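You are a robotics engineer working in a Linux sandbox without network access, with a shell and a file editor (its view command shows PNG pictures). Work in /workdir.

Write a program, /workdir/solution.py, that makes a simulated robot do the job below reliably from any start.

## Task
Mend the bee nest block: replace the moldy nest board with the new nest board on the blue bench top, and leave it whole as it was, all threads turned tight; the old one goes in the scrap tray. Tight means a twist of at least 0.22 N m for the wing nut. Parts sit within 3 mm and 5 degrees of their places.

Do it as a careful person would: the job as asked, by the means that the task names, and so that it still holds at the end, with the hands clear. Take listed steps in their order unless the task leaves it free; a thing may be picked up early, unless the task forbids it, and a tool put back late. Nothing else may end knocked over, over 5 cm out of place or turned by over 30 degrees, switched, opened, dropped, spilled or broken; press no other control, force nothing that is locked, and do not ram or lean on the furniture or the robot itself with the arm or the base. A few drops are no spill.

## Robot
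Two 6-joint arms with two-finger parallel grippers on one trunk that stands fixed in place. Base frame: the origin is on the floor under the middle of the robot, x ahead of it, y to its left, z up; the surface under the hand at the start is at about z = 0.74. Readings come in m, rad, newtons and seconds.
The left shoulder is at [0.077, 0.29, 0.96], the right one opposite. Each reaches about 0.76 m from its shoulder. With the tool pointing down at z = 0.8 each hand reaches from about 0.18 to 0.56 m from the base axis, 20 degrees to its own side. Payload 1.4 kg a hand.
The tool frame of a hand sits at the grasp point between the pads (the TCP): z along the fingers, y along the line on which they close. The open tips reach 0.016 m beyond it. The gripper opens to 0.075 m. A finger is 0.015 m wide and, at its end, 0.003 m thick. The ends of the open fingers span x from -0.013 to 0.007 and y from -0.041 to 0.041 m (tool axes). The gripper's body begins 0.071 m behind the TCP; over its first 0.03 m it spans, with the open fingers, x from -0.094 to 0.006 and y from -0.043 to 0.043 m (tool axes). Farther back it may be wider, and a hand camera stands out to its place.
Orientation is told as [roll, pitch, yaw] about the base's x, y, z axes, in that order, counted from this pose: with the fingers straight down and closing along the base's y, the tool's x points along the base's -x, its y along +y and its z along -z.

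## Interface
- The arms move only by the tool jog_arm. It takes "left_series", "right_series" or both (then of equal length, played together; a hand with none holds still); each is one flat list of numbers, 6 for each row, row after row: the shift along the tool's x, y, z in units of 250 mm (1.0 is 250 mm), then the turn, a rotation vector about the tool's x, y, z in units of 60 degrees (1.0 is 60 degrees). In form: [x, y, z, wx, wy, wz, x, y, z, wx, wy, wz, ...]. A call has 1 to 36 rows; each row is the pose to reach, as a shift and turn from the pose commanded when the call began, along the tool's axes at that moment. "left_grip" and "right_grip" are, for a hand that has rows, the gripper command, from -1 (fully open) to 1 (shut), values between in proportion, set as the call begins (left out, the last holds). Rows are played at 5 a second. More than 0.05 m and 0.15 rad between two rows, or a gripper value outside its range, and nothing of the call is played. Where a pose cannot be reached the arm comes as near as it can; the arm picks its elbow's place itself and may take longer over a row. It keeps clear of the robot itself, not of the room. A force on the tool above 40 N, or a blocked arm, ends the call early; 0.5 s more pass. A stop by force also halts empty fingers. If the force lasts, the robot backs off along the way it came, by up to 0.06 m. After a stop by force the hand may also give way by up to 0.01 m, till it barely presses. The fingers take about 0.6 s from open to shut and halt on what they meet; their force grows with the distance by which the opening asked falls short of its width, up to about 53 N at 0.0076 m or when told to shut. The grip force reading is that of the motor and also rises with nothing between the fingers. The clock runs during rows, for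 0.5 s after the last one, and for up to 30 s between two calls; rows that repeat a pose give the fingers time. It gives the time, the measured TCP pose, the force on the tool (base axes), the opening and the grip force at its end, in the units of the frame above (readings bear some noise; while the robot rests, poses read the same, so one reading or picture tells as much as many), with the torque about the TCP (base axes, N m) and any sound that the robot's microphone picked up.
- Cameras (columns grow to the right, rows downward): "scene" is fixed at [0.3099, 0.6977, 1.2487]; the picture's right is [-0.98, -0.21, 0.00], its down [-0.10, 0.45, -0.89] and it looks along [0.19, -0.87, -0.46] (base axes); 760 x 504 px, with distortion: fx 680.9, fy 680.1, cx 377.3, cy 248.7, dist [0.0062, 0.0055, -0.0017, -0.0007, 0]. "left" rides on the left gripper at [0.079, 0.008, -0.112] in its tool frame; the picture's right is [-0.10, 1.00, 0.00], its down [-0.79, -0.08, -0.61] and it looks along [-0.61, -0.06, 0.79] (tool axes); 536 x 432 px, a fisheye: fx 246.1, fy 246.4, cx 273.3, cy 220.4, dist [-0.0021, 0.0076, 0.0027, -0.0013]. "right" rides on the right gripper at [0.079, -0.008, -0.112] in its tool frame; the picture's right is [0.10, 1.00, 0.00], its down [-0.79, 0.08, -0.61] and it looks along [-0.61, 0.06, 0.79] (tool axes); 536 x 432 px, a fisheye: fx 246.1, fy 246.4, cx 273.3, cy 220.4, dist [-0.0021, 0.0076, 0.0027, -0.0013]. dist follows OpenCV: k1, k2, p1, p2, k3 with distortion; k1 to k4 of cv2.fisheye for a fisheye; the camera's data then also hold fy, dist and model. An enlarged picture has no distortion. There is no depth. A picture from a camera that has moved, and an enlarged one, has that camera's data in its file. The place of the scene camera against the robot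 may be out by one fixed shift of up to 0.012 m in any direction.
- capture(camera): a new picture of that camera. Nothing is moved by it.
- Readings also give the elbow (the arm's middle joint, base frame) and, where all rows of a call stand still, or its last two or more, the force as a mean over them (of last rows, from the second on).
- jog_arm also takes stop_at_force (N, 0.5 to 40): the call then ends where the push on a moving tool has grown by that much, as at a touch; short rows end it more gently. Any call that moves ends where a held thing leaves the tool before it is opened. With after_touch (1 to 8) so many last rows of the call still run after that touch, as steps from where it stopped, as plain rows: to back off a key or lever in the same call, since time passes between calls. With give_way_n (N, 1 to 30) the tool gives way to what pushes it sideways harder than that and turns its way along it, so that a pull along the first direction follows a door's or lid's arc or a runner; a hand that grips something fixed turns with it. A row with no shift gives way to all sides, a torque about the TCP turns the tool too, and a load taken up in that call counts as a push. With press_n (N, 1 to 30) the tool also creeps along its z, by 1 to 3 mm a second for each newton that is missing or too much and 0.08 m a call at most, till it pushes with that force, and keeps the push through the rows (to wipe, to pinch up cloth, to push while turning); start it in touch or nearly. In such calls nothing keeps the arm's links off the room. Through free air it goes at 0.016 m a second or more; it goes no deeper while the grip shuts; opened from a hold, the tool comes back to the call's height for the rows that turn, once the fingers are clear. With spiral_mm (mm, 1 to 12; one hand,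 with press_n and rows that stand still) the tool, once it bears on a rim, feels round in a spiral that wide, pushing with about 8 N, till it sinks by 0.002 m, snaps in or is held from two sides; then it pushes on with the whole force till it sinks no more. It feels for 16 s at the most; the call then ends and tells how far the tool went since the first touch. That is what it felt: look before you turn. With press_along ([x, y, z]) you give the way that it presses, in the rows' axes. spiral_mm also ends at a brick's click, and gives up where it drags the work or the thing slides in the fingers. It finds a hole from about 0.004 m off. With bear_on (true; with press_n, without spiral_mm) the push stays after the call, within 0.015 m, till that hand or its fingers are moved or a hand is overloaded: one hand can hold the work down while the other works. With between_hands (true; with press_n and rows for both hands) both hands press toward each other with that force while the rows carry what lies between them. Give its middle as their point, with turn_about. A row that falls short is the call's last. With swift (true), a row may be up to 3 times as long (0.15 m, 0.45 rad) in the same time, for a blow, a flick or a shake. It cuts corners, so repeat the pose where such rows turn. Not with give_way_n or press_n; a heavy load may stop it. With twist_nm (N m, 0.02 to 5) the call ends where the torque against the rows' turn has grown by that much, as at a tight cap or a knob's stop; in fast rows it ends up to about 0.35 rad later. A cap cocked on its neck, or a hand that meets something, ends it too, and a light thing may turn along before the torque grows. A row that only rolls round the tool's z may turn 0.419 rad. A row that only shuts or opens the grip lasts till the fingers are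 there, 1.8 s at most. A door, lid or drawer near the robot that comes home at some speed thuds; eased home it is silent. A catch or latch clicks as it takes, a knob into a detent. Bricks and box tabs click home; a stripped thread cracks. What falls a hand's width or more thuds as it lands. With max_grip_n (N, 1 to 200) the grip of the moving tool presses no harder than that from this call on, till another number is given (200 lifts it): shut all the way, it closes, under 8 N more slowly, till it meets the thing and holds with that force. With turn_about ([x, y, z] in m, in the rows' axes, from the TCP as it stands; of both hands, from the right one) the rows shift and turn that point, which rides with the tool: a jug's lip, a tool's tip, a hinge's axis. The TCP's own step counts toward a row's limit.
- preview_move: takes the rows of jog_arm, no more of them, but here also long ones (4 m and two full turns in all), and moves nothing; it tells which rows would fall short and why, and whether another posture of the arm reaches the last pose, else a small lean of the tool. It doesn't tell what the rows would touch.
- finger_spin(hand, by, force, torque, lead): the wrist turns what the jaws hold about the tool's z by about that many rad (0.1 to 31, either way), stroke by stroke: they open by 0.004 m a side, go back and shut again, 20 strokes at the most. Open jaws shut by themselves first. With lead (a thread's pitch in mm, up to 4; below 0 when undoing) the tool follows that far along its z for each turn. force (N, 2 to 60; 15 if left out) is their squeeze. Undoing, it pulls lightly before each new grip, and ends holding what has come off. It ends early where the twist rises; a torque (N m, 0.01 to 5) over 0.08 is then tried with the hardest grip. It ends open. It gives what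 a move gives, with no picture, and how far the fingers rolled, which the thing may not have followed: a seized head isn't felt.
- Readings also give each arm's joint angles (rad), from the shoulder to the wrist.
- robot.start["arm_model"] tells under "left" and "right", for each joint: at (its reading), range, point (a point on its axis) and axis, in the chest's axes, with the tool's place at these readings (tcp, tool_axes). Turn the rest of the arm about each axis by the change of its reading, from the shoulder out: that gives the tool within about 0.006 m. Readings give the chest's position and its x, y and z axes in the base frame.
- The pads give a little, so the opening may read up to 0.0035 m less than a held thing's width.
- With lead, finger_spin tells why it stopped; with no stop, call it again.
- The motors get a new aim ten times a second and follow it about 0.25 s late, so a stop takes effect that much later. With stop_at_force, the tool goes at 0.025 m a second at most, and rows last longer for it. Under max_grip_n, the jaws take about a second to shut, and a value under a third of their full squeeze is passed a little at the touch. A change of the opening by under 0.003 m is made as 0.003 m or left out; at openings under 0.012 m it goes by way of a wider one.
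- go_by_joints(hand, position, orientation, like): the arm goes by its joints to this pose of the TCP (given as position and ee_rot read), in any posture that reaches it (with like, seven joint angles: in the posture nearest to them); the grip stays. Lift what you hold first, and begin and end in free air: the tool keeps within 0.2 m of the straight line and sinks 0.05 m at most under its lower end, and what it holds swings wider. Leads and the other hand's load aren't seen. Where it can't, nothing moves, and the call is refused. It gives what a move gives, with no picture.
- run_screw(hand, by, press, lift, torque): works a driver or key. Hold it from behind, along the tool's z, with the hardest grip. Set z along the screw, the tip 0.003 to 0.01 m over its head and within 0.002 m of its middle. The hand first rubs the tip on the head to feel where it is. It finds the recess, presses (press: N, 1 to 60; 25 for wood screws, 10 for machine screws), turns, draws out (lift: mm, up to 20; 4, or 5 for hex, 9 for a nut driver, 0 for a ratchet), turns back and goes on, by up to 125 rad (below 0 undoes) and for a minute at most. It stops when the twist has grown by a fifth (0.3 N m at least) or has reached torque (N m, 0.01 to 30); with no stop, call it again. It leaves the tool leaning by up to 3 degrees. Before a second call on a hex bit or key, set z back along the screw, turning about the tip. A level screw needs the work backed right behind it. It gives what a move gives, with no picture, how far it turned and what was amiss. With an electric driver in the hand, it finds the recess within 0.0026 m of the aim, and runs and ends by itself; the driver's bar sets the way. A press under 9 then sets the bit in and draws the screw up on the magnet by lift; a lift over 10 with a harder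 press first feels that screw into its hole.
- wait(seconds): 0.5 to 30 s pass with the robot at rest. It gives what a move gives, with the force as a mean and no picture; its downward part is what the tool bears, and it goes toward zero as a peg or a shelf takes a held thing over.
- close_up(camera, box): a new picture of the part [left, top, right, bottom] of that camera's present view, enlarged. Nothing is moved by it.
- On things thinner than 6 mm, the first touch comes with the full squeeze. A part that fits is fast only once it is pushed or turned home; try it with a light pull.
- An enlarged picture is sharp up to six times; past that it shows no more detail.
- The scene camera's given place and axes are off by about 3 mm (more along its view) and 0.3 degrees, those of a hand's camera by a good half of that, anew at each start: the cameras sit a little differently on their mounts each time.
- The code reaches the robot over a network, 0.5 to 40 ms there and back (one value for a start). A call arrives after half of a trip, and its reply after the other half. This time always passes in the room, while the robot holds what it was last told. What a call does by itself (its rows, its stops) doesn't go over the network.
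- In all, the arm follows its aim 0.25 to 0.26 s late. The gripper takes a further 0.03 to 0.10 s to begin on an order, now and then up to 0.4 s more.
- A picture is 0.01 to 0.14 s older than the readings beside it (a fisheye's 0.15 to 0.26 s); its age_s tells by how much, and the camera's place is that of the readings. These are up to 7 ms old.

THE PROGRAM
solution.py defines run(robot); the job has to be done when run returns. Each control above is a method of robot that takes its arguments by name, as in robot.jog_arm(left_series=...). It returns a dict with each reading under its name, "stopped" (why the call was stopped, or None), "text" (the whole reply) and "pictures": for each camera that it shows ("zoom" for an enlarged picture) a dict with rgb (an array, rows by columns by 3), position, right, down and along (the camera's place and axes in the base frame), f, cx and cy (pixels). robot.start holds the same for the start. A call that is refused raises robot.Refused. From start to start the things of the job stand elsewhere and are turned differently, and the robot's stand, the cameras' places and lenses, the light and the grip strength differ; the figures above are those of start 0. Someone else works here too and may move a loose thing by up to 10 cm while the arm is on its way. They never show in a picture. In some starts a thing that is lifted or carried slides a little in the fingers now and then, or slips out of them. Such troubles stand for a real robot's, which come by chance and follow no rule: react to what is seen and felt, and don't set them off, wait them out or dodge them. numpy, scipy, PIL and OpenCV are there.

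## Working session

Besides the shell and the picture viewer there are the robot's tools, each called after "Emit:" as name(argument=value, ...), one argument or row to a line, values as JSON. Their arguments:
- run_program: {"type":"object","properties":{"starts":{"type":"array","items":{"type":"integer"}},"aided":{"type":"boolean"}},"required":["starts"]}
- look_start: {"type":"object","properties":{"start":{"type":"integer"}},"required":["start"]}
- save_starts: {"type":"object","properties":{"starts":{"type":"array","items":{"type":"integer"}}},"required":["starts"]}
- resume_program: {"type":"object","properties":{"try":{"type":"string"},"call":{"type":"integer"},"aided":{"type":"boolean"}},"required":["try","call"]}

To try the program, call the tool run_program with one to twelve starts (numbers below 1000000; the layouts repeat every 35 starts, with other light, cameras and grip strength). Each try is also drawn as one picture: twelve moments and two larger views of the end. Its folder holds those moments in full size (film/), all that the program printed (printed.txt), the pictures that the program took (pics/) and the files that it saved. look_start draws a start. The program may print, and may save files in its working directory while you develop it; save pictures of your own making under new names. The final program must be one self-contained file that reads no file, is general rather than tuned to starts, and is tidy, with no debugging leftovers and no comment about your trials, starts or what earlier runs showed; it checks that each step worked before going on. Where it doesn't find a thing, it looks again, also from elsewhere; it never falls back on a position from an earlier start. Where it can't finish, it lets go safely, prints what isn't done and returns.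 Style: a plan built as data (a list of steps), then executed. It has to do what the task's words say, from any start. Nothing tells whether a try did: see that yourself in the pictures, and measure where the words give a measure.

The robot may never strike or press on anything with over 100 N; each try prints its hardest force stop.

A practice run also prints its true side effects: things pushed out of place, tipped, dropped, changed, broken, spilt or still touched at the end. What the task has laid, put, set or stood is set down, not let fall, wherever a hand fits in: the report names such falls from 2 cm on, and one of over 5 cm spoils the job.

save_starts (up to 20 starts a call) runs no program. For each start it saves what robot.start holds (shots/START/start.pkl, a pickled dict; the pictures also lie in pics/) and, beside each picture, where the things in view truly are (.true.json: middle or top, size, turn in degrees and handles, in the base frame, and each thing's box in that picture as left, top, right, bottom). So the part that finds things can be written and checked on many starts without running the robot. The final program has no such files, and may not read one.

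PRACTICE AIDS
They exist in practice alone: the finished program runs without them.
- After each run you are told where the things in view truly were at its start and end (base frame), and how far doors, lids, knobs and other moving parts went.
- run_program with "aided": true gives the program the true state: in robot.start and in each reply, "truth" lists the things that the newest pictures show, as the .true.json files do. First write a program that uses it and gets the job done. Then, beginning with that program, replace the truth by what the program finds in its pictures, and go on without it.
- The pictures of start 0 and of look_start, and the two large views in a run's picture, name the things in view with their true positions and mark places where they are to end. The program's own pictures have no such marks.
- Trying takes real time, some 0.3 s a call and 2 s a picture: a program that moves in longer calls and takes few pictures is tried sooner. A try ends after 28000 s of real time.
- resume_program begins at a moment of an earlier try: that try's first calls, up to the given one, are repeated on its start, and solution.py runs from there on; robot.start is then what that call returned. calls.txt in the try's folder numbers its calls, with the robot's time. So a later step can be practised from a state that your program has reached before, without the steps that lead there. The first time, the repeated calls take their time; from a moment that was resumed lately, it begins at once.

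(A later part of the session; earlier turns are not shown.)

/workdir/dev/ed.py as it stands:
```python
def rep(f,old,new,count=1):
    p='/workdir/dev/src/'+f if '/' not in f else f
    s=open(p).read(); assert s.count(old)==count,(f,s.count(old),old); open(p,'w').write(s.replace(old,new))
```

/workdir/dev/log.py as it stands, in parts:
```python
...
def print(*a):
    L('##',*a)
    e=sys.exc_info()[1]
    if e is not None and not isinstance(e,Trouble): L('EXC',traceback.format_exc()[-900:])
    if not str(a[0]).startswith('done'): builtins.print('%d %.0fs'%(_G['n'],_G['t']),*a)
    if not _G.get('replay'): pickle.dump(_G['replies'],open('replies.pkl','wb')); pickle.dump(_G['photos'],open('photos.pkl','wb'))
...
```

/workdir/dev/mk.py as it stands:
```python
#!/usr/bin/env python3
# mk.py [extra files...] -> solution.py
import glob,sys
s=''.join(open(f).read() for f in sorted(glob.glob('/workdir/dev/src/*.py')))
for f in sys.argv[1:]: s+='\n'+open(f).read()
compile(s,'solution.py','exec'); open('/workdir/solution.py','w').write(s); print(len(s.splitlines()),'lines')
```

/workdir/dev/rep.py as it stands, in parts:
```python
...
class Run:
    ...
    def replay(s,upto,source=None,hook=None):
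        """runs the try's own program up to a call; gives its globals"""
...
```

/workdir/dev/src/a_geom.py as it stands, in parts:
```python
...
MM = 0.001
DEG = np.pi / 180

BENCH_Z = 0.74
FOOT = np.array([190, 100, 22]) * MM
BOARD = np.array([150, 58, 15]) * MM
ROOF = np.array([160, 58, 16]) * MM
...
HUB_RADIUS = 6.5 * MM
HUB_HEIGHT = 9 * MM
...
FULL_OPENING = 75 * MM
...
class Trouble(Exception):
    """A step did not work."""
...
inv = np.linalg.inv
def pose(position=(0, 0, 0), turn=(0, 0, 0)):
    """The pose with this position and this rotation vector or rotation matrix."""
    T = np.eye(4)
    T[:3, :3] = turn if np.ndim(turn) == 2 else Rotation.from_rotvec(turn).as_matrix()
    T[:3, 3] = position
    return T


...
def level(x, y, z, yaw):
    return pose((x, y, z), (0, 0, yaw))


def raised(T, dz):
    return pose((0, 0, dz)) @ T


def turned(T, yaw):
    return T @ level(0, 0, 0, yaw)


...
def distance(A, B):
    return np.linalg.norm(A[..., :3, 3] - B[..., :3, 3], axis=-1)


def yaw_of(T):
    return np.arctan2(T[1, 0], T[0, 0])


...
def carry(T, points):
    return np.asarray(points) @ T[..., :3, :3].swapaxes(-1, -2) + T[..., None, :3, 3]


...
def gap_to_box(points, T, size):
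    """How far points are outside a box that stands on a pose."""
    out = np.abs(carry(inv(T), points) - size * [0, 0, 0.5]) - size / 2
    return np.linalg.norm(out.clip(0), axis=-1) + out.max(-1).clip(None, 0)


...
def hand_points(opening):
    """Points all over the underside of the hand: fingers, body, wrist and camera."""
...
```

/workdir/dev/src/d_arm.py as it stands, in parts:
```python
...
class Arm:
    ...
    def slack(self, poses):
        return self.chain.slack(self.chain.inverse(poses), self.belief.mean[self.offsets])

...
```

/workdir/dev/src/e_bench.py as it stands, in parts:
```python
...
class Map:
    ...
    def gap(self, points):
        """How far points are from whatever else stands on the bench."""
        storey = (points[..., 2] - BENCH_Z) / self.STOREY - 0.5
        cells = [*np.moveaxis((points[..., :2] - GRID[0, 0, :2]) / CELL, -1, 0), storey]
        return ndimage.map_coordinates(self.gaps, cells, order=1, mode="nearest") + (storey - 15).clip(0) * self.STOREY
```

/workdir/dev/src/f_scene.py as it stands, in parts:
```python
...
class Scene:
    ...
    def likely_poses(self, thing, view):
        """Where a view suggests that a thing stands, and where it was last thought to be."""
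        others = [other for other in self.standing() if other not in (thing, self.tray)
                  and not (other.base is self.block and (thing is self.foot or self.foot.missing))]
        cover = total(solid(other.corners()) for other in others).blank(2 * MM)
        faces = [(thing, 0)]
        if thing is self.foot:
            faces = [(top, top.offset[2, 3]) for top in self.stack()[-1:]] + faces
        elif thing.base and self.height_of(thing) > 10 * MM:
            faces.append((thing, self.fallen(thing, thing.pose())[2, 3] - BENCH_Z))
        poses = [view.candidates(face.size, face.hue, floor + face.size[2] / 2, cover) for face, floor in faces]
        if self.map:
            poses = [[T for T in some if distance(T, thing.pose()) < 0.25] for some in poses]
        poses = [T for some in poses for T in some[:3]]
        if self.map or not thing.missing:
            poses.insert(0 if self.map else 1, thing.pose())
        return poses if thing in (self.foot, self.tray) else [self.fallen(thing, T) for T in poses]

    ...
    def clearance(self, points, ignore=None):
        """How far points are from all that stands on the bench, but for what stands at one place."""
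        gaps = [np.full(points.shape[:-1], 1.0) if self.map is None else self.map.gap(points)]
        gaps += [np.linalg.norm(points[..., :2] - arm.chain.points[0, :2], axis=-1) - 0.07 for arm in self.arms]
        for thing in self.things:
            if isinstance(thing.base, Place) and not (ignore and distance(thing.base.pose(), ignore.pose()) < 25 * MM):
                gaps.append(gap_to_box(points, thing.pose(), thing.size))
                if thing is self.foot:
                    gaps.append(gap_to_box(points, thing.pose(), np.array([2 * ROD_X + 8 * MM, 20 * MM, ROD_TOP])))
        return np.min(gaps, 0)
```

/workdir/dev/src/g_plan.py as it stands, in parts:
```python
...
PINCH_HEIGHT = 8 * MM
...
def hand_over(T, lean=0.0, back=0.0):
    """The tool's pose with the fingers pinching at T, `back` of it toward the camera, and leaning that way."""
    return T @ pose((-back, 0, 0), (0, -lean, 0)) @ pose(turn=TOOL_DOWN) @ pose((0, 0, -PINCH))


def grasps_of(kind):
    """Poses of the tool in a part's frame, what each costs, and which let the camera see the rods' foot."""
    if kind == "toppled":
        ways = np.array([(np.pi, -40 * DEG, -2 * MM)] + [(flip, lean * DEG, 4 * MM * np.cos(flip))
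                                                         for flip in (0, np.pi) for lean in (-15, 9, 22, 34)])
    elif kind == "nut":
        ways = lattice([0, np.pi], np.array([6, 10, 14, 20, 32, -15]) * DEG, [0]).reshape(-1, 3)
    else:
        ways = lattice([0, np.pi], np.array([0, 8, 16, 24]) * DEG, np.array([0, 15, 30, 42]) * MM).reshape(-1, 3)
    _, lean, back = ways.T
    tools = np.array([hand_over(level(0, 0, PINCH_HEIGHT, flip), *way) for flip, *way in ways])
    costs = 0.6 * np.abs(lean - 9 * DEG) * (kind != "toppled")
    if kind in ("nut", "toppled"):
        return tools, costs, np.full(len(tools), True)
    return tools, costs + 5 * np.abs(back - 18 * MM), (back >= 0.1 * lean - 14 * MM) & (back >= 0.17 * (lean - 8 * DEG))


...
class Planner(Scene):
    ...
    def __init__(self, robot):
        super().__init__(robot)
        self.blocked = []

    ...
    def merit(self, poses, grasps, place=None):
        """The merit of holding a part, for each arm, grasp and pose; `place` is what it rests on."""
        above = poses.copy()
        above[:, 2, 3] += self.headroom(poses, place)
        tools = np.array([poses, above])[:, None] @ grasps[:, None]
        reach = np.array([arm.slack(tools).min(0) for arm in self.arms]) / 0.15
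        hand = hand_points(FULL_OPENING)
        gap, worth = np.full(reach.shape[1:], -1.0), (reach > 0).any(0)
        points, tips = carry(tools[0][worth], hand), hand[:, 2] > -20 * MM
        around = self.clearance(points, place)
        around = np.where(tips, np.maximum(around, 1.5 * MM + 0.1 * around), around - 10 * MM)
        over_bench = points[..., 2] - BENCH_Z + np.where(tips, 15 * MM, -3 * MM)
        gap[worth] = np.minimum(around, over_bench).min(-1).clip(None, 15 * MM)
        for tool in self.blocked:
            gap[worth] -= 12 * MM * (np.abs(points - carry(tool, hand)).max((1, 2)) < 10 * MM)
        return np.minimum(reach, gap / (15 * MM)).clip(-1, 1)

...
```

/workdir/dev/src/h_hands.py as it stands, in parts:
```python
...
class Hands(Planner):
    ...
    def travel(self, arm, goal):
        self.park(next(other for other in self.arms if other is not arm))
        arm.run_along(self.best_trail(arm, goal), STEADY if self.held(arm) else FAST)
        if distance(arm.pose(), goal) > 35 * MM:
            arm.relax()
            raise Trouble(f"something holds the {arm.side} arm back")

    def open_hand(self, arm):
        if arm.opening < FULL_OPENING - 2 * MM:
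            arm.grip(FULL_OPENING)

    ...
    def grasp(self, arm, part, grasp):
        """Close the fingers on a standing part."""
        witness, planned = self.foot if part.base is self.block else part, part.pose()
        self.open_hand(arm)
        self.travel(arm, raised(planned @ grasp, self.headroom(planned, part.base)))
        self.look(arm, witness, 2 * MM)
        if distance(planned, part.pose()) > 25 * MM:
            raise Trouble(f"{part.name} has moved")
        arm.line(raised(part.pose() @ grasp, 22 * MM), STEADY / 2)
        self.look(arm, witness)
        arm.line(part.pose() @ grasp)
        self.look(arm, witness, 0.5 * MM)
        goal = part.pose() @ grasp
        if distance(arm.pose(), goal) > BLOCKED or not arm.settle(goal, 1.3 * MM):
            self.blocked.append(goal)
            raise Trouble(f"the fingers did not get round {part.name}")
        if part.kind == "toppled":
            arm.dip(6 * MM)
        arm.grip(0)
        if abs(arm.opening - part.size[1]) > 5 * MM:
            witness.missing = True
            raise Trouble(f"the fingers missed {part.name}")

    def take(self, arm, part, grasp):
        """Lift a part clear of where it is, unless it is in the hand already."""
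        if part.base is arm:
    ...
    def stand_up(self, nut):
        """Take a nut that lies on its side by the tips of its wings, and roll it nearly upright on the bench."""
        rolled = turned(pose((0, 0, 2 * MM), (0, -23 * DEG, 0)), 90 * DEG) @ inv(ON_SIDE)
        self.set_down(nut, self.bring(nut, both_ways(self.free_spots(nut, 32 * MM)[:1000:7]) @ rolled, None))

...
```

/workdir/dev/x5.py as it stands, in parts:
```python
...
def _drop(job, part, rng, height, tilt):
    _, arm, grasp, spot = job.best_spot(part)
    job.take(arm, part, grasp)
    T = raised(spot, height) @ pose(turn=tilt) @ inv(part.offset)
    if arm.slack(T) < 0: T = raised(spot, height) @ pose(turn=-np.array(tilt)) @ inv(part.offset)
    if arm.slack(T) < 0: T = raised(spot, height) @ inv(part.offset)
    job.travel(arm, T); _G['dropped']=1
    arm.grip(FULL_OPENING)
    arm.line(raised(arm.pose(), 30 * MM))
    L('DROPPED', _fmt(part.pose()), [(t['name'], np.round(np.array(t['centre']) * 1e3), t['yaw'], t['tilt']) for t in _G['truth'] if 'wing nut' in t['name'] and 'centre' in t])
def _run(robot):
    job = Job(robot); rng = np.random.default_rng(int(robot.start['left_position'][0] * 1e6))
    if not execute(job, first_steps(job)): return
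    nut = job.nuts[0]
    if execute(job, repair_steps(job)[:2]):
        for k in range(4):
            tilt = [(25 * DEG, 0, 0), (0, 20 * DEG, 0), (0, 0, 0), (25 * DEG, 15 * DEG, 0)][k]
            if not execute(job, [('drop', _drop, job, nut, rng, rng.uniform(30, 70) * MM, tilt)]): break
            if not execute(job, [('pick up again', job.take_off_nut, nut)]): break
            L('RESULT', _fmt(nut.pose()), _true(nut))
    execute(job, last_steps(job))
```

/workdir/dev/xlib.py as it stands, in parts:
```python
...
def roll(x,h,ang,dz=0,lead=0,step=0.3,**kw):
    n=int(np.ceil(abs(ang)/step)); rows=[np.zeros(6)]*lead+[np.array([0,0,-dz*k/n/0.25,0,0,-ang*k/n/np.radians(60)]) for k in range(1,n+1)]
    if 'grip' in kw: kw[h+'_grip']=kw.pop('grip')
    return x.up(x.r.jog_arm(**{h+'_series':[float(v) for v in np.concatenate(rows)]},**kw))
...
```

```bash
cd /workdir/dev; python3 - <<'E'
from ed import rep
rep('a_geom.py',"BENCH_Z = 0.74\n","BENCH_Z = 0.74\nROBOT_STAND = np.array([0.33, 2.0, 0.86])\n")
rep('f_scene.py',"""        gaps = [np.full(points.shape[:-1], 1.0) if self.map is None else self.map.gap(points)]
""","""        gaps = [gap_to_box(points, np.eye(4), ROBOT_STAND)] + ([self.map.gap(points)] if self.map else [])
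""")
rep('g_plan.py',"(np.pi, -40 * DEG, -2 * MM)","(np.pi, -27 * DEG, -2 * MM)")
rep('h_hands.py',"turned(pose((0, 0, 2 * MM), (0, -23 * DEG, 0)), 90 * DEG)","turned(pose((0, 0, 3 * MM), (0, -34 * DEG, 0)), 90 * DEG)")
rep('h_hands.py',"""        self.open_hand(arm)
        self.travel(arm, raised(planned @ grasp""","""        self.failed_grasps.append(planned @ grasp)
        self.open_hand(arm)
        self.travel(arm, raised(planned @ grasp""")
rep('h_hands.py',"            self.blocked.append(goal)\n","")
rep('h_hands.py',"""            raise Trouble(f"the fingers missed {part.name}")

    def take""","""            raise Trouble(f"the fingers missed {part.name}")
        self.failed_grasps.pop()

    def take""")
rep('g_plan.py',"self.blocked","self.failed_grasps",2)
E
cat > a.py <<'E'
from rep import *
np.set_printoptions(precision=3)
for name,upto in(('019_start11',153),('019_start1',153)):
    G=Run(name).replay(upto); J=G['_G']['job']; n=J.nuts[0]
    print(name,n.kind,n.pose()[:3,3],yaw_of(n.pose())/DEG)
    gr,c,_=G['grasps_of']('toppled'); print(J.merit(n.pose()[None],gr,n.base)[...,0])
    for a in J.arms: print(a.side,a.slack(n.pose()@gr))
    for g in gr:
        hp=G['hand_points'](FULL_OPENING); P=carry(n.pose()@g,hp); cl=J.clearance(P,n.base); print(cl.min(),hp[cl.argmin()],J.map.gap(P).min(),(P[:,2]-BENCH_Z).min())
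E
python3 a.py | grep -v trying; cd ../runs; awk '$1>=128' 019_start7/log.txt | grep -v "fit wing.*FAILED\|fit the block\|spot? the block\|line l\|learn s.*tilt 0" | cut -c1-170 | head -70
```

```text
019_start11 toppled [0.7 0.2 0.7] 146.14964933032377
[[-1. -1. -1. -1. -1. -1. -1. -1. -1.]
 [-1. -1. -1. -1. -1. -1. -1. -1. -1.]]
left [-1. -1. -1. -1. -1. -1. -1. -1. -1.]
right [-1. -1. -1. -1. -1. -1. -1. -1. -1.]
-0.13067667815222378 [-0.1  0.  -0.1] -0.13067667815222378 0.0017218841790914707
-0.0514134856380558 [ 0. -0.  0.] -0.0514134856380558 0.002842201469331118
-0.05644761014185189 [ 0.1  0.  -0.1] -0.05644761014185189 0.0029542053823379266
-0.08640697876446572 [ 0.1  0.  -0.1] -0.08640697876446572 0.0016690184278214115
-0.11570605438038013 [ 0.1  0.  -0.1] -0.11570605438038013 0.000769499385484651
-0.10034926680317363 [-0.1 -0.1 -0.1] -0.10034926680317363 0.002842201469331118
-0.06587472626774514 [-0.  0. -0.] -0.06587472626774514 0.0029542053823379266
-0.06153331173962777 [-0.  0. -0.] -0.06153331173962777 0.0016690184278214115
-0.05689091245733538 [-0.  0. -0.] -0.05689091245733538 0.000769499385484651
019_start1 toppled [0.5 0.1 0.7] 154.88311119506784
[[-1. -1. -1. -1. -1. -1. -1. -1. -1.]
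 [-1. -1. -1. -1. -1. -1. -1. -1. -1.]]
left [-1.  -1.  -1.  -1.  -1.  -1.   0.1  0.5  0.6]
right [-1. -1. -1. -1. -1. -1. -1. -1. -1.]
-0.05532025033636508 [-0.1  0.1 -0.1] -0.05532025033636508 0.0017218841790913597
0.0030573813438530915 [-0.1  0.1 -0.1] 0.05444119305156658 0.002842201469331118
-0.002807848817506325 [ 0.1 -0.  -0.1] -0.002807848817506325 0.0029542053823379266
-0.023716344454512074 [ 0.1 -0.  -0.1] -0.023716344454512074 0.0016690184278214115
-0.03555288996336117 [ 0.1 -0.  -0.1] -0.03555288996336117 0.000769499385484651
-0.01095501589109665 [-0.1  0.1 -0.1] -0.01095501589109665 0.002842201469331118
0.0010805354677720612 [ 0.1  0.  -0.1] 0.01760986982486511 0.0029542053823379266
-0.00796488271096706 [ 0.1 -0.  -0.1] 0.03682554464199404 0.0016690184278214115
-0.00614755419092991 [ 0.1 -0.  -0.1] 0.053168336261266574 0.000769499385484651
 128  226.2   travel l (477.6 142.5 800.6 | 140.1 t170.7) err [-0.1  0.5  0.   1.6 -2.1  2.7]
 128  226.2 ## trying to pick up again: wing nut 1 is not in the fingers
 129  227.2  lose wing nut 1 (478.7 140.8 779.2 | 140.1 t0.2) -> (478.7 140.8 740.0 | 140.1 t0.0) 
 141  231.6  spot? wing nut 1 left False  
 142  242.3   travel l (296.8 169.6 1003.1 | -179.8 t162.5) err [ 0.4 -0.4  1.6 -4.8 -9.   1.6]
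 150  242.3    fit wing nut 1~ l q 0.43 n 91 d [   1.3   -2.2   -0.7   16.1 -204.4 -224.9] sd [ 2.5  4.2  2.5 15.2 29.  21. ] 
 152  242.3    fit wing nut 1~ l q 0.66 n 113 d [   4.6   -2.9   -0.6   13.3 -258.6  236.4] sd [ 0.2  2.   2.7 15.  21.5  7.5] 
 152  242.3    learn s 0 (465.1 120.8 740.0 | 53.6 t0.0) TRUE d[ 1.9 -5.8 -0.5] yaw -1 tilt 117 
 152  242.3  spot? wing nut 1 left True (465.1 120.8 740.0 | 53.6 t0.0) TRUE d[ 1.9 -5.8 -0.5] yaw -1 tilt 117
 152  242.3  transfer wing nut 1 -1.00 left grasp (-0.9 0.0 19.6 | 180.0 t165.0) (487.3 133.9 747.7 | 140.0 t80.0)
 152  242.3  spot wing nut 1 0.04 left grasp (2.7 -0.0 17.9 | -0.0 t146.0) (320.0 100.0 740.0 | 60.0 t0.0)
 153  261.9   travel l (467.1 124.4 798.2 | 53.8 t145.9) err [ 0.4  1.4  0.2 -1.4  0.2  3.2]
 155  261.9 ## trying to pick up again: wing nut 1 is not where it was
 162  266.9    fit wing nut 1~ l q 0.54 n 102 d [   0.7    1.4    1.3    3.3 -243.9   -4.8] sd [0.6 0.1 0.5 7.7 7.5 8.9] 
 164  266.9    fit wing nut 1~ l q 0.55 n 102 d [   2.    -4.5    1.1   21.3 -242.9  143.2] sd [0.6 0.1 0.5 7.5 7.6 8.6] 
 168  266.9    learn s 0 (464.7 122.4 740.0 | 53.2 t0.0) TRUE d[ 2.3 -7.4 -0.5] yaw -0 tilt 117 
 168  266.9  spot? wing nut 1 left True (464.7 122.4 740.0 | 53.2 t0.0) TRUE d[ 2.3 -7.4 -0.5] yaw -0 tilt 117
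 168  266.9  transfer wing nut 1 -1.00 left grasp (-0.9 0.0 19.6 | 180.0 t165.0) (487.3 133.9 747.7 | 140.0 t80.0)
 168  266.9  spot wing nut 1 0.04 left grasp (2.7 -0.0 17.9 | -0.0 t146.0) (320.0 100.0 740.0 | 60.0 t0.0)
 169  285.2   travel l (465.4 124.9 798.7 | 53.0 t145.9) err [-0.9  0.3  0.8 -2.2 -0.6 -2.4]
 170  285.2    fit wing nut 1~ l q 0.46 n 97 d [  -0.2   -0.4    1.4    2.3 -237.4    1.3] sd [0.5 0.1 0.2 3.6 5.  7. ] 
 170  285.2    learn s 1 (464.8 122.2 740.0 | 53.3 t0.0) TRUE d[ 2.2 -7.2 -0.5] yaw -0 tilt 117 
 173  287.1    fit wing nut 1~ l q 0.34 n 95 d [  -0.6    0.3    0.2   31.9 -292.2   -7.9] sd [ 0.8  0.1  0.2  3.9  5.4 11.7] 
 173  287.1    learn s 1 (464.2 121.9 740.0 | 52.9 t0.0) TRUE d[ 2.8 -6.9 -0.5] yaw 0 tilt 117 
 175  289.2    fit wing nut 1~ l q 0.51 n 98 d [  -1.    -0.1    0.1    8.3 -208.8    2.5] sd [0.7 0.1 0.2 2.9 4.1 9.3] 
 175  289.2    learn s 1 (464.0 121.4 740.0 | 53.0 t0.0) TRUE d[ 3.  -6.4 -0.5] yaw 0 tilt 117 
 176  290.8     dip 6.0 went [-0.7  0.2 -1.4  1.3  4.6  0. ]
 177  292.2     grip 0 -> 32.4 F 54.7 moved [-0.4  0.1  0.5  0.7  1.8 -0. ]
 178  294.3   held wing nut 1 moved [ 0. -0.  0. -0. -0. -0.] w 32.4 (462.0 122.8 773.5 | 53.0 t0.1) TRUE d[ 3.1 -5.8 -1. ] yaw 0 tilt 106
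 179  298.9   travel l (321.3 101.9 795.7 | 60.7 t146.0) err [-0.1 -0.3 -0.8  4.7  6.2  4.2]
 179  298.9   held wing nut 1 moved [ 0. -0.  0. -0. -0. -0.] w 32.4 (319.8 99.8 779.2 | 60.2 t0.4) TRUE d[ 3.1 -5.8 -0.7] yaw 1 tilt 106
 184  306.9     grip 75 -> 74.6 F 0.0 moved [-8.6  4.4  1.5 18.9 36.6  1.4]
 186  309.0    fit wing nut 1~ l q 0.55 n 102 d [  0.    2.   -0.  275.4 213.9 -27.2] sd [0.3 0.1 0.3 6.3 7.5 5.8] 
 186  309.0    learn s 1 (318.1 101.2 740.0 | 58.6 t0.0) TRUE d[ 5.9 -6.2 -0.5] yaw -2 tilt 90 
 186  309.0  transfer wing nut 1 0.08 left grasp (-9.7 0.0 17.2 | -0.0 t140.0) (487.3 133.9 747.7 | 140.0 t80.0)
 187  313.1   travel l (311.6 94.0 796.3 | 58.3 t140.0) err [-1.4  1.1 -0.9  5.4  7.9  1.3]
 188  313.1    fit wing nut 1~ l q 0.58 n 143 d [  0.4  -2.1   0.6  23.  114.6 -21.4] sd [ 0.2  0.2  0.6 25.5  8.3  7.1] 
 188  313.1    learn s 1 (319.6 100.7 740.0 | 57.5 t0.0) TRUE d[ 4.4 -5.7 -0.5] yaw -1 tilt 90 
 190  314.9    fit wing nut 1~ l q 0.56 n 119 d [ -0.1  -0.1   2.2  71.8   4.9 -20.8] sd [ 0.1  0.1  0.4 16.7 12.5  3.8] 
 190  314.9    learn s 1 (319.5 100.7 740.0 | 56.6 t0.0) TRUE d[ 4.5 -5.7 -0.5] yaw 0 tilt 90 
 192  316.9    fit wing nut 1~ l q 0.57 n 108 d [ -0.6   0.1   2.  106.4 -10.2  -4. ] sd [ 0.1  0.1  0.3 17.4 12.5  3.4] 
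 192  316.9    learn s 1 (319.2 100.6 740.0 | 56.4 t0.0) TRUE d[ 4.8 -5.6 -0.5] yaw 1 tilt 90 
 197  324.6     dip 6.0 went [ 0.   0.6  0.3  7.1 -1.   1.3]
 198  326.0     grip 0 -> 8.6 F 54.8 moved [ 1.3  0.1  2.8  7.9 -8.7 -0.9]
 198  326.0 ## trying to pick up again: the fingers missed wing nut 1
 200  328.2     grip 75 -> 75.0 F 0.1 moved [ 0.   0.   0.   0.1 -0.1  0. ]
 206  333.5    fit wing nut 1~ l q 0.55 n 108 d [   0.7  -11.     2.1    0.6 -255.9   63.4] sd [ 0.2  0.2  1.  22.  15.1  6.3] 
 208  333.5    fit wing nut 1~ l q 0.56 n 107 d [   3.4    0.2    2.1  -52.2 -251.9 -346. ] sd [ 0.2  0.2  1.  21.8 15.2  6.3] 
 212  333.5    learn s 1 (330.1 103.2 740.0 | 100.1 t0.0) TRUE d[ 5.9 -8.2 -0.5] yaw -0 tilt 117 
 212  333.5  spot? wing nut 1 left True (330.1 103.2 740.0 | 100.1 t0.0) TRUE d[ 5.9 -8.2 -0.5] yaw -0 tilt 117
 212  333.5  transfer wing nut 1 -1.00 left grasp (2.7 -0.0 17.9 | -0.0 t146.0) (312.7 93.9 747.7 | 40.0 t80.0)
 212  333.5  spot wing nut 1 0.10 left grasp (2.7 -0.0 17.9 | -0.0 t146.0) (320.0 100.0 740.0 | 40.0 t0.0)
 213  349.4   travel l (330.3 104.7 799.1 | 100.2 t146.0) err [ 0.7 -1.1  1.1 -0.4 -2.2  4.4]
 214  349.4    fit wing nut 1~ l q 0.51 n 97 d [  -1.7   -1.2   -0.1    6.  -236.5    5.8] sd [0.5 0.1 0.2 3.4 5.3 6.3] 
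 214  349.4    learn s 1 (331.0 102.2 740.0 | 100.4 t0.0) TRUE d[ 5.  -7.2 -0.5] yaw -0 tilt 117 
 216  351.2    fit wing nut 1~ l q 0.43 n 96 d [  -0.5   -0.1   -0.4    6.5 -236.7   -0.3] sd [0.5 0.1 0.2 3.1 5.4 7.2] 
 216  351.2    learn s 0 (331.1 101.9 740.0 | 100.4 t0.0) TRUE d[ 4.9 -6.9 -0.5] yaw -0 tilt 117 
 218  353.2    fit wing nut 1~ l q 0.62 n 99 d [  -0.4   -0.3   -0.8    6.6 -214.4    0.6] sd [0.5 0.1 0.1 2.5 4.  7.5] 
 218  353.2    learn s 0 (331.3 101.7 740.0 | 100.4 t0.0) TRUE d[ 4.7 -6.7 -0.5] yaw -0 tilt 117 
 219  354.9     dip 6.0 went [-1.2  0.7 -2.1  3.3  5.9  0. ]
 220  356.2     grip 0 -> 8.4 F 55.3 moved [  6.3  -5.5   8.3 -25.3 -25.   -4.6]
 220  356.2 ## trying to pick up again: the fingers missed wing nut 1
 222  358.4     grip 75 -> 75.0 F 0.0 moved [ 0.1 -0.   0.1 -0.1 -0.3 -0. ]
 230  363.7    fit wing nut 1~ l q 0.46 n 103 d [   0.9   -1.     0.8  -52.6 -242.7 -443. ] sd [ 0.8  0.4  0.9 10.4  9.9  9.8] 
 234  363.7    learn s 0 (347.4 97.3 740.0 | 134.5 t0.0) TRUE d[ 6.6 -6.3 -0.5] yaw -0 tilt 117 
 234  363.7  spot? wing nut 1 left True (347.4 97.3 740.0 | 134.5 t0.0) TRUE d[ 6.6 -6.3 -0.5] yaw -0 tilt 117
 234  363.7  transfer wing nut 1 -1.00 left grasp (-0.9 0.0 19.6 | 180.0 t165.0) (312.7 93.9 747.7 | 40.0 t80.0)
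 234  363.7  spot wing nut 1 0.08 left grasp (2.7 -0.0 17.9 | -0.0 t146.0) (320.0 100.0 740.0 | 40.0 t0.0)
 235  376.9   travel l (345.8 100.4 796.2 | 134.5 t146.1) err [ 0.3  1.2 -1.8  1.6 -0.   1.4]
 236  376.9    fit wing nut 1~ l q 0.45 n 100 d [  -0.9    0.2    0.2   -1.9 -236.     9.4] sd [0.5 0.1 0.2 3.8 5.6 7.1] 
```

```bash
cd /workdir/dev; cat > a.py <<'E'
from lib import *
for t in (90,103,117):
    S=turned(pose(turn=(0, -t * DEG, 0)) @ pose((HUB_RADIUS, 0, -HUB_HEIGHT)), 90 * DEG); print(t,carry(S,[(.017,0,.011),(.017,0,.017)])*1e3)
pad=np.array([(7.8,0,14.8),(-5.9,0,14.8),(-28.1,0,-15),(7.8,0,-15)])*MM
for flip in(0,np.pi):
  for lean in(-27,-12,9,22):
    P=carry(hand_over(level(0,0,PINCH_HEIGHT,flip),lean*DEG,0),pad)*1e3; low=P[:,2].min(); h=low+4.5
    xs=[a[0]+(b[0]-a[0])*(h-a[2])/(b[2]-a[2]) for a,b in zip(P,np.roll(P,-1,0)) if (a[2]-h)*(b[2]-h)<0]
    print(round(flip),lean,'low %.1f'%low,np.round(xs,1),'mid %.1f'%np.mean(xs))
E
python3 a.py
```

```text
90 [[-2.  17.   6.5]
 [-8.  17.   6.5]]
103 [[-3.41 17.    5.88]
 [-9.26 17.    4.53]]
117 [[ -4.73  17.     4.88]
 [-10.08  17.     2.16]]
0 -27 low 2.8 [-4.8 13.1] mid 4.1
0 -12 low 4.0 [10.3 -7.9] mid 1.2
0 9 low 4.0 [ 7.5 -8. ] mid -0.2
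0 22 low 2.5 [ 5. -8.] mid -1.5
3 -27 low 2.8 [  4.8 -13.1] mid -4.1
3 -12 low 4.0 [-10.3   7.9] mid -1.2
3 9 low 4.0 [-7.5  8. ] mid 0.2
3 22 low 2.5 [-5.  8.] mid 1.5
```

```bash
cd /workdir/dev; python3 - <<'E'
from ed import rep
rep('g_plan.py',"""        ways = np.array([(np.pi, -27 * DEG, -2 * MM)] + [(flip, lean * DEG, 4 * MM * np.cos(flip))
                                                         for flip in (0, np.pi) for lean in (-15, 9, 22, 34)])
""","""        ways = np.array([(flip, lean, (np.cos(flip) - lean + 0.14) * 6 * MM)
                         for flip in (0, np.pi) for lean in np.array([9, -12, 22, -27]) * DEG])
""")
rep('g_plan.py',"costs = 0.6 * np.abs(lean - 9 * DEG) * (kind != \"toppled\")","costs = 0.6 * np.abs(lean - 9 * DEG)")
rep('f_scene.py',"""            poses = [[T for T in some if distance(T, thing.pose()) < 0.25] for some in poses]""",
"""            poses = [[T for T in some if distance(T, thing.pose()) < 0.25 and self.map.gap(T[None, :3, 3]) > 0]
                     for some in poses]""")
rep('/workdir/dev/x5.py',"""    if arm.slack(T) < 0: T = raised(spot, height) @ pose(turn=-np.array(tilt)) @ inv(part.offset)
    if arm.slack(T) < 0: T =""","""    bad = lambda T: arm.slack(T) < 0 or job.clearance(carry(T, hand_points(FULL_OPENING))).min() < .015
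    if bad(T): T = raised(spot, height) @ pose(turn=-np.array(tilt)) @ inv(part.offset)
    if bad(T): T =""")
rep('/workdir/dev/x5.py',"(0, 20 * DEG, 0), (0, 0, 0),","(-25 * DEG, 0, 0), (0, 25 * DEG, 0),")
E
python3 mk.py log.py x5.py
```

```text
2094 lines
```

Emit:
run_program(
  starts=[0,1,4,7,11,14],
  aided=true,
)

```text
start 0: the program ran to its end; ended at 275 s after 166 calls; force stops 0; side effects: none; picture: runs/020_start0/film.png
truly, at the start (base frame, m): nest board middle [0.455, 0.035, 0.769], turned -30.0 degrees; nest board middle [0.455, 0.035, 0.784], turned -30.0 degrees; nest board middle [0.565, 0.191, 0.747], turned -88.0 degrees; nest board middle [0.455, 0.035, 0.814], turned -30.0 degrees; nest board middle [0.455, 0.035, 0.829], turned -30.0 degrees; roof board middle [0.455, 0.035, 0.845], turned -30.0 degrees; wing nut middle [0.426, -0.015, 0.862], turned -30.0 degrees; wing nut middle [0.484, 0.085, 0.862], turned -30.0 degrees; moldy nest board middle [0.455, 0.035, 0.799], turned -30.0 degrees; scrap tray top [0.561, -0.2, 0.744], turned -118.0 degrees; nest block foot middle [0.455, 0.035, 0.804], turned -30.0 degrees; escape cone middle [0.32, -0.4, 0.766], turned -90.0 degrees; scrap tray middle [0.561, -0.2, 0.751], turned -118.0 degrees; escape cone middle [0.32, -0.47, 0.766], turned -90.0 degrees
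truly, at the end (base frame, m): nest board middle [0.454, 0.037, 0.769], turned -29.0 degrees; nest board middle [0.454, 0.037, 0.784], turned -29.0 degrees; nest board middle [0.565, 0.191, 0.747], turned -88.0 degrees; nest board middle [0.454, 0.037, 0.814], turned -29.0 degrees; nest board middle [0.454, 0.037, 0.829], turned -29.0 degrees; roof board middle [0.454, 0.037, 0.845], turned -29.0 degrees; wing nut middle [0.426, -0.014, 0.862], turned -29.0 degrees; wing nut middle [0.376, 0.108, 0.746], turned -128.0 degrees; moldy nest board middle [0.454, 0.037, 0.799], turned -29.0 degrees; scrap tray top [0.561, -0.2, 0.744], turned -118.0 degrees; escape cone middle [0.32, -0.4, 0.766], turned -90.0 degrees; escape cone middle [0.32, -0.47, 0.766], turned -90.0 degrees; short batten middle [0.507, -0.427, 0.749], turned 0.0 degrees; short batten middle [0.507, -0.48, 0.749], turned 0.0 degrees
138 239s trying to pick up again: wing nut 1 is not in the fingers
151 244s trying to pick up again: there is no free spot within reach for wing nut 1
153 255s trying to pick up again: there is no free spot within reach for wing nut 1
155 257s trying to pick up again: there is no free spot within reach for wing nut 1
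157 260s trying to pick up again: there is no free spot within reach for wing nut 1
159 263s trying to pick up again: there is no free spot within reach for wing nut 1
161 265s trying to pick up again: there is no free spot within reach for wing nut 1
163 268s trying to pick up again: there is no free spot within reach for wing nut 1
163 268s not done: pick up again
166 275s end real 407 s

start 1: the program ran to its end; ended at 574 s after 400 calls; force stops 0; side effects: none; picture: runs/020_start1/film.png
truly, at the start (base frame, m): nest board middle [0.405, 0.085, 0.769], turned -30.0 degrees; nest board middle [0.405, 0.085, 0.784], turned -30.0 degrees; nest board middle [0.375, 0.272, 0.747], turned 116.0 degrees; nest board middle [0.405, 0.085, 0.814], turned -30.0 degrees; nest board middle [0.405, 0.085, 0.829], turned -30.0 degrees; roof board middle [0.405, 0.085, 0.845], turned -30.0 degrees; wing nut middle [0.376, 0.035, 0.862], turned -30.0 degrees; wing nut middle [0.434, 0.135, 0.862], turned -30.0 degrees; moldy nest board middle [0.405, 0.085, 0.799], turned -30.0 degrees; scrap tray top [0.394, -0.133, 0.744], turned -94.0 degrees; scrap tray middle [0.394, -0.133, 0.751], turned -94.0 degrees; nest block foot middle [0.405, 0.085, 0.804], turned -30.0 degrees; escape cone middle [0.27, -0.35, 0.766], turned -90.0 degrees; escape cone middle [0.27, -0.42, 0.766], turned -90.0 degrees; short batten middle [0.457, -0.377, 0.749], turned 0.0 degrees; frame feeder middle [0.5, 0.583, 0.795], turned -90.0 degrees
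truly, at the end (base frame, m): nest board middle [0.393, 0.09, 0.769], turned -23.0 degrees; nest board middle [0.393, 0.09, 0.784], turned -23.0 degrees; nest board middle [0.375, 0.272, 0.747], turned 116.0 degrees; nest board middle [0.393, 0.09, 0.814], turned -23.0 degrees; nest board middle [0.393, 0.09, 0.829], turned -23.0 degrees; roof board middle [0.393, 0.09, 0.845], turned -23.0 degrees; wing nut middle [0.371, 0.037, 0.862], turned -23.0 degrees; wing nut middle [0.506, 0.368, 0.746], turned 8.0 degrees; moldy nest board middle [0.393, 0.09, 0.799], turned -23.0 degrees; scrap tray top [0.394, -0.133, 0.744], turned -94.0 degrees; escape cone middle [0.27, -0.42, 0.766], turned -90.0 degrees; escape cone middle [0.27, -0.35, 0.766], turned -90.0 degrees; short batten middle [0.457, -0.43, 0.749], turned 0.0 degrees; short batten middle [0.457, -0.377, 0.749], turned 0.0 degrees; mini hive roof middle [0.32, 0.7, 0.755], turned -90.0 degrees; frame feeder middle [0.5, 0.583, 0.795], turned -90.0 degrees
143 251s trying to pick up again: wing nut 1 is not in the fingers
195 323s trying to pick up again: the fingers missed wing nut 1
233 372s trying to pick up again: wing nut 1 is not in the fingers
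276 418s trying to pick up again: the fingers missed wing nut 1
319 482s trying to pick up again: wing nut 1 is not in the fingers
338 509s trying to pick up again: wing nut 1 is not in the fingers
385 546s trying to pick up again: there is no free spot within reach for wing nut 1
387 554s trying to pick up again: there is no free spot within reach for wing nut 1
389 557s trying to pick up again: there is no free spot within reach for wing nut 1
391 559s trying to pick up again: there is no free spot within reach for wing nut 1
393 562s trying to pick up again: there is no free spot within reach for wing nut 1
395 565s trying to pick up again: there is no free spot within reach for wing nut 1
397 568s trying to pick up again: there is no free spot within reach for wing nut 1
397 568s not done: pick up again
400 574s end real 865 s

start 4: the program ran to its end; ended at 355 s after 168 calls; force stops 0; side effects: none; picture: runs/020_start4/film.png
truly, at the start (base frame, m): nest board middle [0.405, -0.065, 0.769], turned -30.0 degrees; nest board middle [0.405, -0.065, 0.784], turned -30.0 degrees; nest board middle [0.436, 0.206, 0.747], turned -149.0 degrees; nest board middle [0.405, -0.065, 0.814], turned -30.0 degrees; nest board middle [0.405, -0.065, 0.829], turned -30.0 degrees; roof board middle [0.405, -0.065, 0.845], turned -30.0 degrees; wing nut middle [0.376, -0.115, 0.862], turned -30.0 degrees; wing nut middle [0.434, -0.015, 0.862], turned -30.0 degrees; moldy nest board middle [0.405, -0.065, 0.799], turned -30.0 degrees; scrap tray top [0.424, -0.326, 0.744], turned -100.0 degrees; nest block foot middle [0.405, -0.065, 0.804], turned -30.0 degrees; scrap tray middle [0.424, -0.326, 0.751], turned -100.0 degrees; escape cone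 middle [0.27, -0.5, 0.766], turned -90.0 degrees
truly, at the end (base frame, m): nest board middle [0.404, -0.065, 0.769], turned -29.0 degrees; nest board middle [0.404, -0.065, 0.784], turned -29.0 degrees; nest board middle [0.436, 0.206, 0.747], turned -149.0 degrees; nest board middle [0.404, -0.065, 0.814], turned -29.0 degrees; nest board middle [0.404, -0.065, 0.829], turned -29.0 degrees; roof board middle [0.404, -0.065, 0.845], turned -29.0 degrees; wing nut middle [0.375, -0.115, 0.862], turned -29.0 degrees; wing nut middle [0.356, 0.037, 0.746], turned 43.0 degrees; moldy nest board middle [0.404, -0.065, 0.799], turned -29.0 degrees; scrap tray top [0.424, -0.326, 0.744], turned -100.0 degrees; escape cone middle [0.27, -0.5, 0.766], turned -90.0 degrees; escape cone middle [0.27, -0.57, 0.766], turned -90.0 degrees; mini hive roof middle [0.32, 0.55, 0.755], turned -90.0 degrees; scrap tray middle [0.424, -0.326, 0.751], turned -100.0 degrees; mini frame middle [0.5, 0.477, 0.795], turned -90.0 degrees; frame feeder middle [0.5, 0.432, 0.795], turned -90.0 degrees
133 238s trying to pick up again: wing nut 1 is not in the fingers
153 253s trying to pick up again: there is no free spot within reach for wing nut 1
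155 272s trying to pick up again: there is no free spot within reach for wing nut 1
157 285s trying to pick up again: there is no free spot within reach for wing nut 1
159 298s trying to pick up again: there is no free spot within reach for wing nut 1
161 311s trying to pick up again: there is no free spot within reach for wing nut 1
163 326s trying to pick up again: there is no free spot within reach for wing nut 1
165 339s trying to pick up again: there is no free spot within reach for wing nut 1
165 339s not done: pick up again
168 355s end real 599 s

start 7: the program ran to its end; ended at 335 s after 160 calls; force stops 0; side effects: none; picture: runs/020_start7/film.png
truly, at the start (base frame, m): nest board middle [0.405, -0.015, 0.769], turned -30.0 degrees; nest board middle [0.405, -0.015, 0.784], turned -30.0 degrees; nest board middle [0.419, 0.199, 0.747], turned 138.0 degrees; nest board middle [0.405, -0.015, 0.814], turned -30.0 degrees; nest board middle [0.405, -0.015, 0.829], turned -30.0 degrees; roof board middle [0.405, -0.015, 0.845], turned -30.0 degrees; wing nut middle [0.376, -0.065, 0.862], turned -30.0 degrees; wing nut middle [0.434, 0.035, 0.862], turned -30.0 degrees; moldy nest board middle [0.405, -0.015, 0.799], turned -30.0 degrees; scrap tray top [0.355, -0.292, 0.744], turned -77.0 degrees; scrap tray middle [0.355, -0.292, 0.751], turned -77.0 degrees; nest block foot middle [0.405, -0.015, 0.804], turned -30.0 degrees; escape cone middle [0.27, -0.45, 0.766], turned -90.0 degrees; short batten middle [0.457, -0.477, 0.749], turned 0.0 degrees; escape cone middle [0.27, -0.52, 0.766], turned -90.0 degrees; leaflet middle [0.667, 0.062, 0.873], turned -99.0 degrees
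truly, at the end (base frame, m): nest board middle [0.404, -0.013, 0.769], turned -29.0 degrees; nest board middle [0.404, -0.013, 0.784], turned -29.0 degrees; nest board middle [0.419, 0.199, 0.747], turned 138.0 degrees; nest board middle [0.404, -0.013, 0.814], turned -29.0 degrees; nest board middle [0.404, -0.013, 0.829], turned -29.0 degrees; roof board middle [0.404, -0.013, 0.845], turned -29.0 degrees; wing nut middle [0.376, -0.063, 0.862], turned -29.0 degrees; wing nut middle [0.325, 0.054, 0.746], turned 48.0 degrees; moldy nest board middle [0.404, -0.013, 0.799], turned -29.0 degrees; scrap tray top [0.355, -0.292, 0.744], turned -77.0 degrees; escape cone middle [0.27, -0.45, 0.766], turned -90.0 degrees; escape cone middle [0.27, -0.52, 0.766], turned -90.0 degrees; scrap tray middle [0.355, -0.292, 0.751], turned -77.0 degrees; mini hive roof middle [0.32, 0.6, 0.755], turned -90.0 degrees; frame feeder middle [0.5, 0.482, 0.795], turned -90.0 degrees; short batten middle [0.457, -0.477, 0.749], turned 0.0 degrees
132 228s trying to pick up again: wing nut 1 is not in the fingers
145 234s trying to pick up again: there is no free spot within reach for wing nut 1
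147 254s trying to pick up again: there is no free spot within reach for wing nut 1
149 267s trying to pick up again: there is no free spot within reach for wing nut 1
151 280s trying to pick up again: there is no free spot within reach for wing nut 1
153 292s trying to pick up again: there is no free spot within reach for wing nut 1
155 304s trying to pick up again: there is no free spot within reach for wing nut 1
157 317s trying to pick up again: there is no free spot within reach for wing nut 1
157 317s not done: pick up again
160 335s end real 565 s

start 11: the program ran to its end; ended at 359 s after 185 calls; force stops 0; side effects: none; picture: runs/020_start11/film.png
truly, at the start (base frame, m): nest board middle [0.405, 0.035, 0.769], turned -30.0 degrees; nest board middle [0.405, 0.035, 0.784], turned -30.0 degrees; nest board middle [0.317, 0.278, 0.747], turned -7.0 degrees; nest board middle [0.405, 0.035, 0.814], turned -30.0 degrees; nest board middle [0.405, 0.035, 0.829], turned -30.0 degrees; roof board middle [0.405, 0.035, 0.845], turned -30.0 degrees; wing nut middle [0.376, -0.015, 0.862], turned -30.0 degrees; wing nut middle [0.434, 0.085, 0.862], turned -30.0 degrees; moldy nest board middle [0.405, 0.035, 0.799], turned -30.0 degrees; scrap tray top [0.351, -0.242, 0.744], turned -79.0 degrees; scrap tray middle [0.351, -0.242, 0.751], turned -79.0 degrees; nest block foot middle [0.405, 0.035, 0.804], turned -30.0 degrees; escape cone middle [0.27, -0.4, 0.766], turned -90.0 degrees; escape cone middle [0.27, -0.47, 0.766], turned -90.0 degrees; short batten middle [0.457, -0.427, 0.749], turned 0.0 degrees
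truly, at the end (base frame, m): nest board middle [0.401, 0.038, 0.769], turned -27.0 degrees; nest board middle [0.401, 0.038, 0.784], turned -27.0 degrees; nest board middle [0.317, 0.278, 0.747], turned -7.0 degrees; nest board middle [0.401, 0.038, 0.814], turned -27.0 degrees; nest board middle [0.401, 0.038, 0.829], turned -27.0 degrees; roof board middle [0.401, 0.038, 0.845], turned -27.0 degrees; wing nut middle [0.375, -0.014, 0.862], turned -27.0 degrees; wing nut middle [0.479, 0.168, 0.746], turned -40.0 degrees; moldy nest board middle [0.401, 0.038, 0.799], turned -27.0 degrees; scrap tray top [0.351, -0.242, 0.744], turned -79.0 degrees; escape cone middle [0.27, -0.4, 0.766], turned -90.0 degrees; escape cone middle [0.27, -0.47, 0.766], turned -90.0 degrees; scrap tray middle [0.351, -0.242, 0.751], turned -79.0 degrees; short batten middle [0.457, -0.427, 0.749], turned 0.0 degrees; mini hive roof middle [0.32, 0.65, 0.755], turned -90.0 degrees; short batten middle [0.457, -0.48, 0.749], turned 0.0 degrees
139 239s trying to pick up again: wing nut 1 is not in the fingers
170 264s trying to pick up again: there is no free spot within reach for wing nut 1
172 281s trying to pick up again: there is no free spot within reach for wing nut 1
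174 293s trying to pick up again: there is no free spot within reach for wing nut 1
176 305s trying to pick up again: there is no free spot within reach for wing nut 1
178 318s trying to pick up again: there is no free spot within reach for wing nut 1
180 331s trying to pick up again: there is no free spot within reach for wing nut 1
182 343s trying to pick up again: there is no free spot within reach for wing nut 1
182 343s not done: pick up again
185 359s end real 611 s

start 14: the program ran to its end; ended at 320 s after 194 calls; force stops 0; side effects: none; picture: runs/020_start14/film.png
truly, at the start (base frame, m): nest board middle [0.505, 0.085, 0.769], turned -30.0 degrees; nest board middle [0.505, 0.085, 0.784], turned -30.0 degrees; nest board middle [0.451, 0.322, 0.747], turned 76.0 degrees; nest board middle [0.505, 0.085, 0.814], turned -30.0 degrees; nest board middle [0.505, 0.085, 0.829], turned -30.0 degrees; roof board middle [0.505, 0.085, 0.845], turned -30.0 degrees; wing nut middle [0.476, 0.035, 0.862], turned -30.0 degrees; wing nut middle [0.534, 0.135, 0.862], turned -30.0 degrees; moldy nest board middle [0.505, 0.085, 0.799], turned -30.0 degrees; scrap tray top [0.537, -0.199, 0.744], turned -92.0 degrees; nest block foot middle [0.505, 0.085, 0.804], turned -30.0 degrees; escape cone middle [0.37, -0.35, 0.766], turned -90.0 degrees; scrap tray middle [0.537, -0.199, 0.751], turned -92.0 degrees; escape cone middle [0.37, -0.42, 0.766], turned -90.0 degrees
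truly, at the end (base frame, m): nest board middle [0.479, 0.091, 0.769], turned -30.0 degrees; nest board middle [0.479, 0.091, 0.784], turned -30.0 degrees; nest board middle [0.451, 0.322, 0.747], turned 76.0 degrees; nest board middle [0.479, 0.091, 0.814], turned -30.0 degrees; nest board middle [0.479, 0.091, 0.829], turned -30.0 degrees; roof board middle [0.479, 0.091, 0.845], turned -30.0 degrees; wing nut middle [0.45, 0.041, 0.862], turned -30.0 degrees; wing nut middle [0.414, 0.184, 0.746], turned -152.0 degrees; moldy nest board middle [0.479, 0.091, 0.799], turned -30.0 degrees; scrap tray top [0.537, -0.199, 0.744], turned -92.0 degrees; escape cone middle [0.37, -0.42, 0.766], turned -90.0 degrees; escape cone middle [0.37, -0.35, 0.766], turned -90.0 degrees; long batten middle [0.347, -0.735, 0.749], turned -90.0 degrees; short batten middle [0.557, -0.43, 0.749], turned 0.0 degrees; short batten middle [0.557, -0.377, 0.749], turned 0.0 degrees; mini hive roof middle [0.42, 0.7, 0.755], turned -90.0 degrees
166 286s trying to pick up again: wing nut 1 is not in the fingers
179 292s trying to pick up again: there is no free spot within reach for wing nut 1
181 301s trying to pick up again: there is no free spot within reach for wing nut 1
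183 304s trying to pick up again: there is no free spot within reach for wing nut 1
185 306s trying to pick up again: there is no free spot within reach for wing nut 1
187 309s trying to pick up again: there is no free spot within reach for wing nut 1
189 312s trying to pick up again: there is no free spot within reach for wing nut 1
191 314s trying to pick up again: there is no free spot within reach for wing nut 1
191 314s not done: pick up again
194 320s end real 457 s
```

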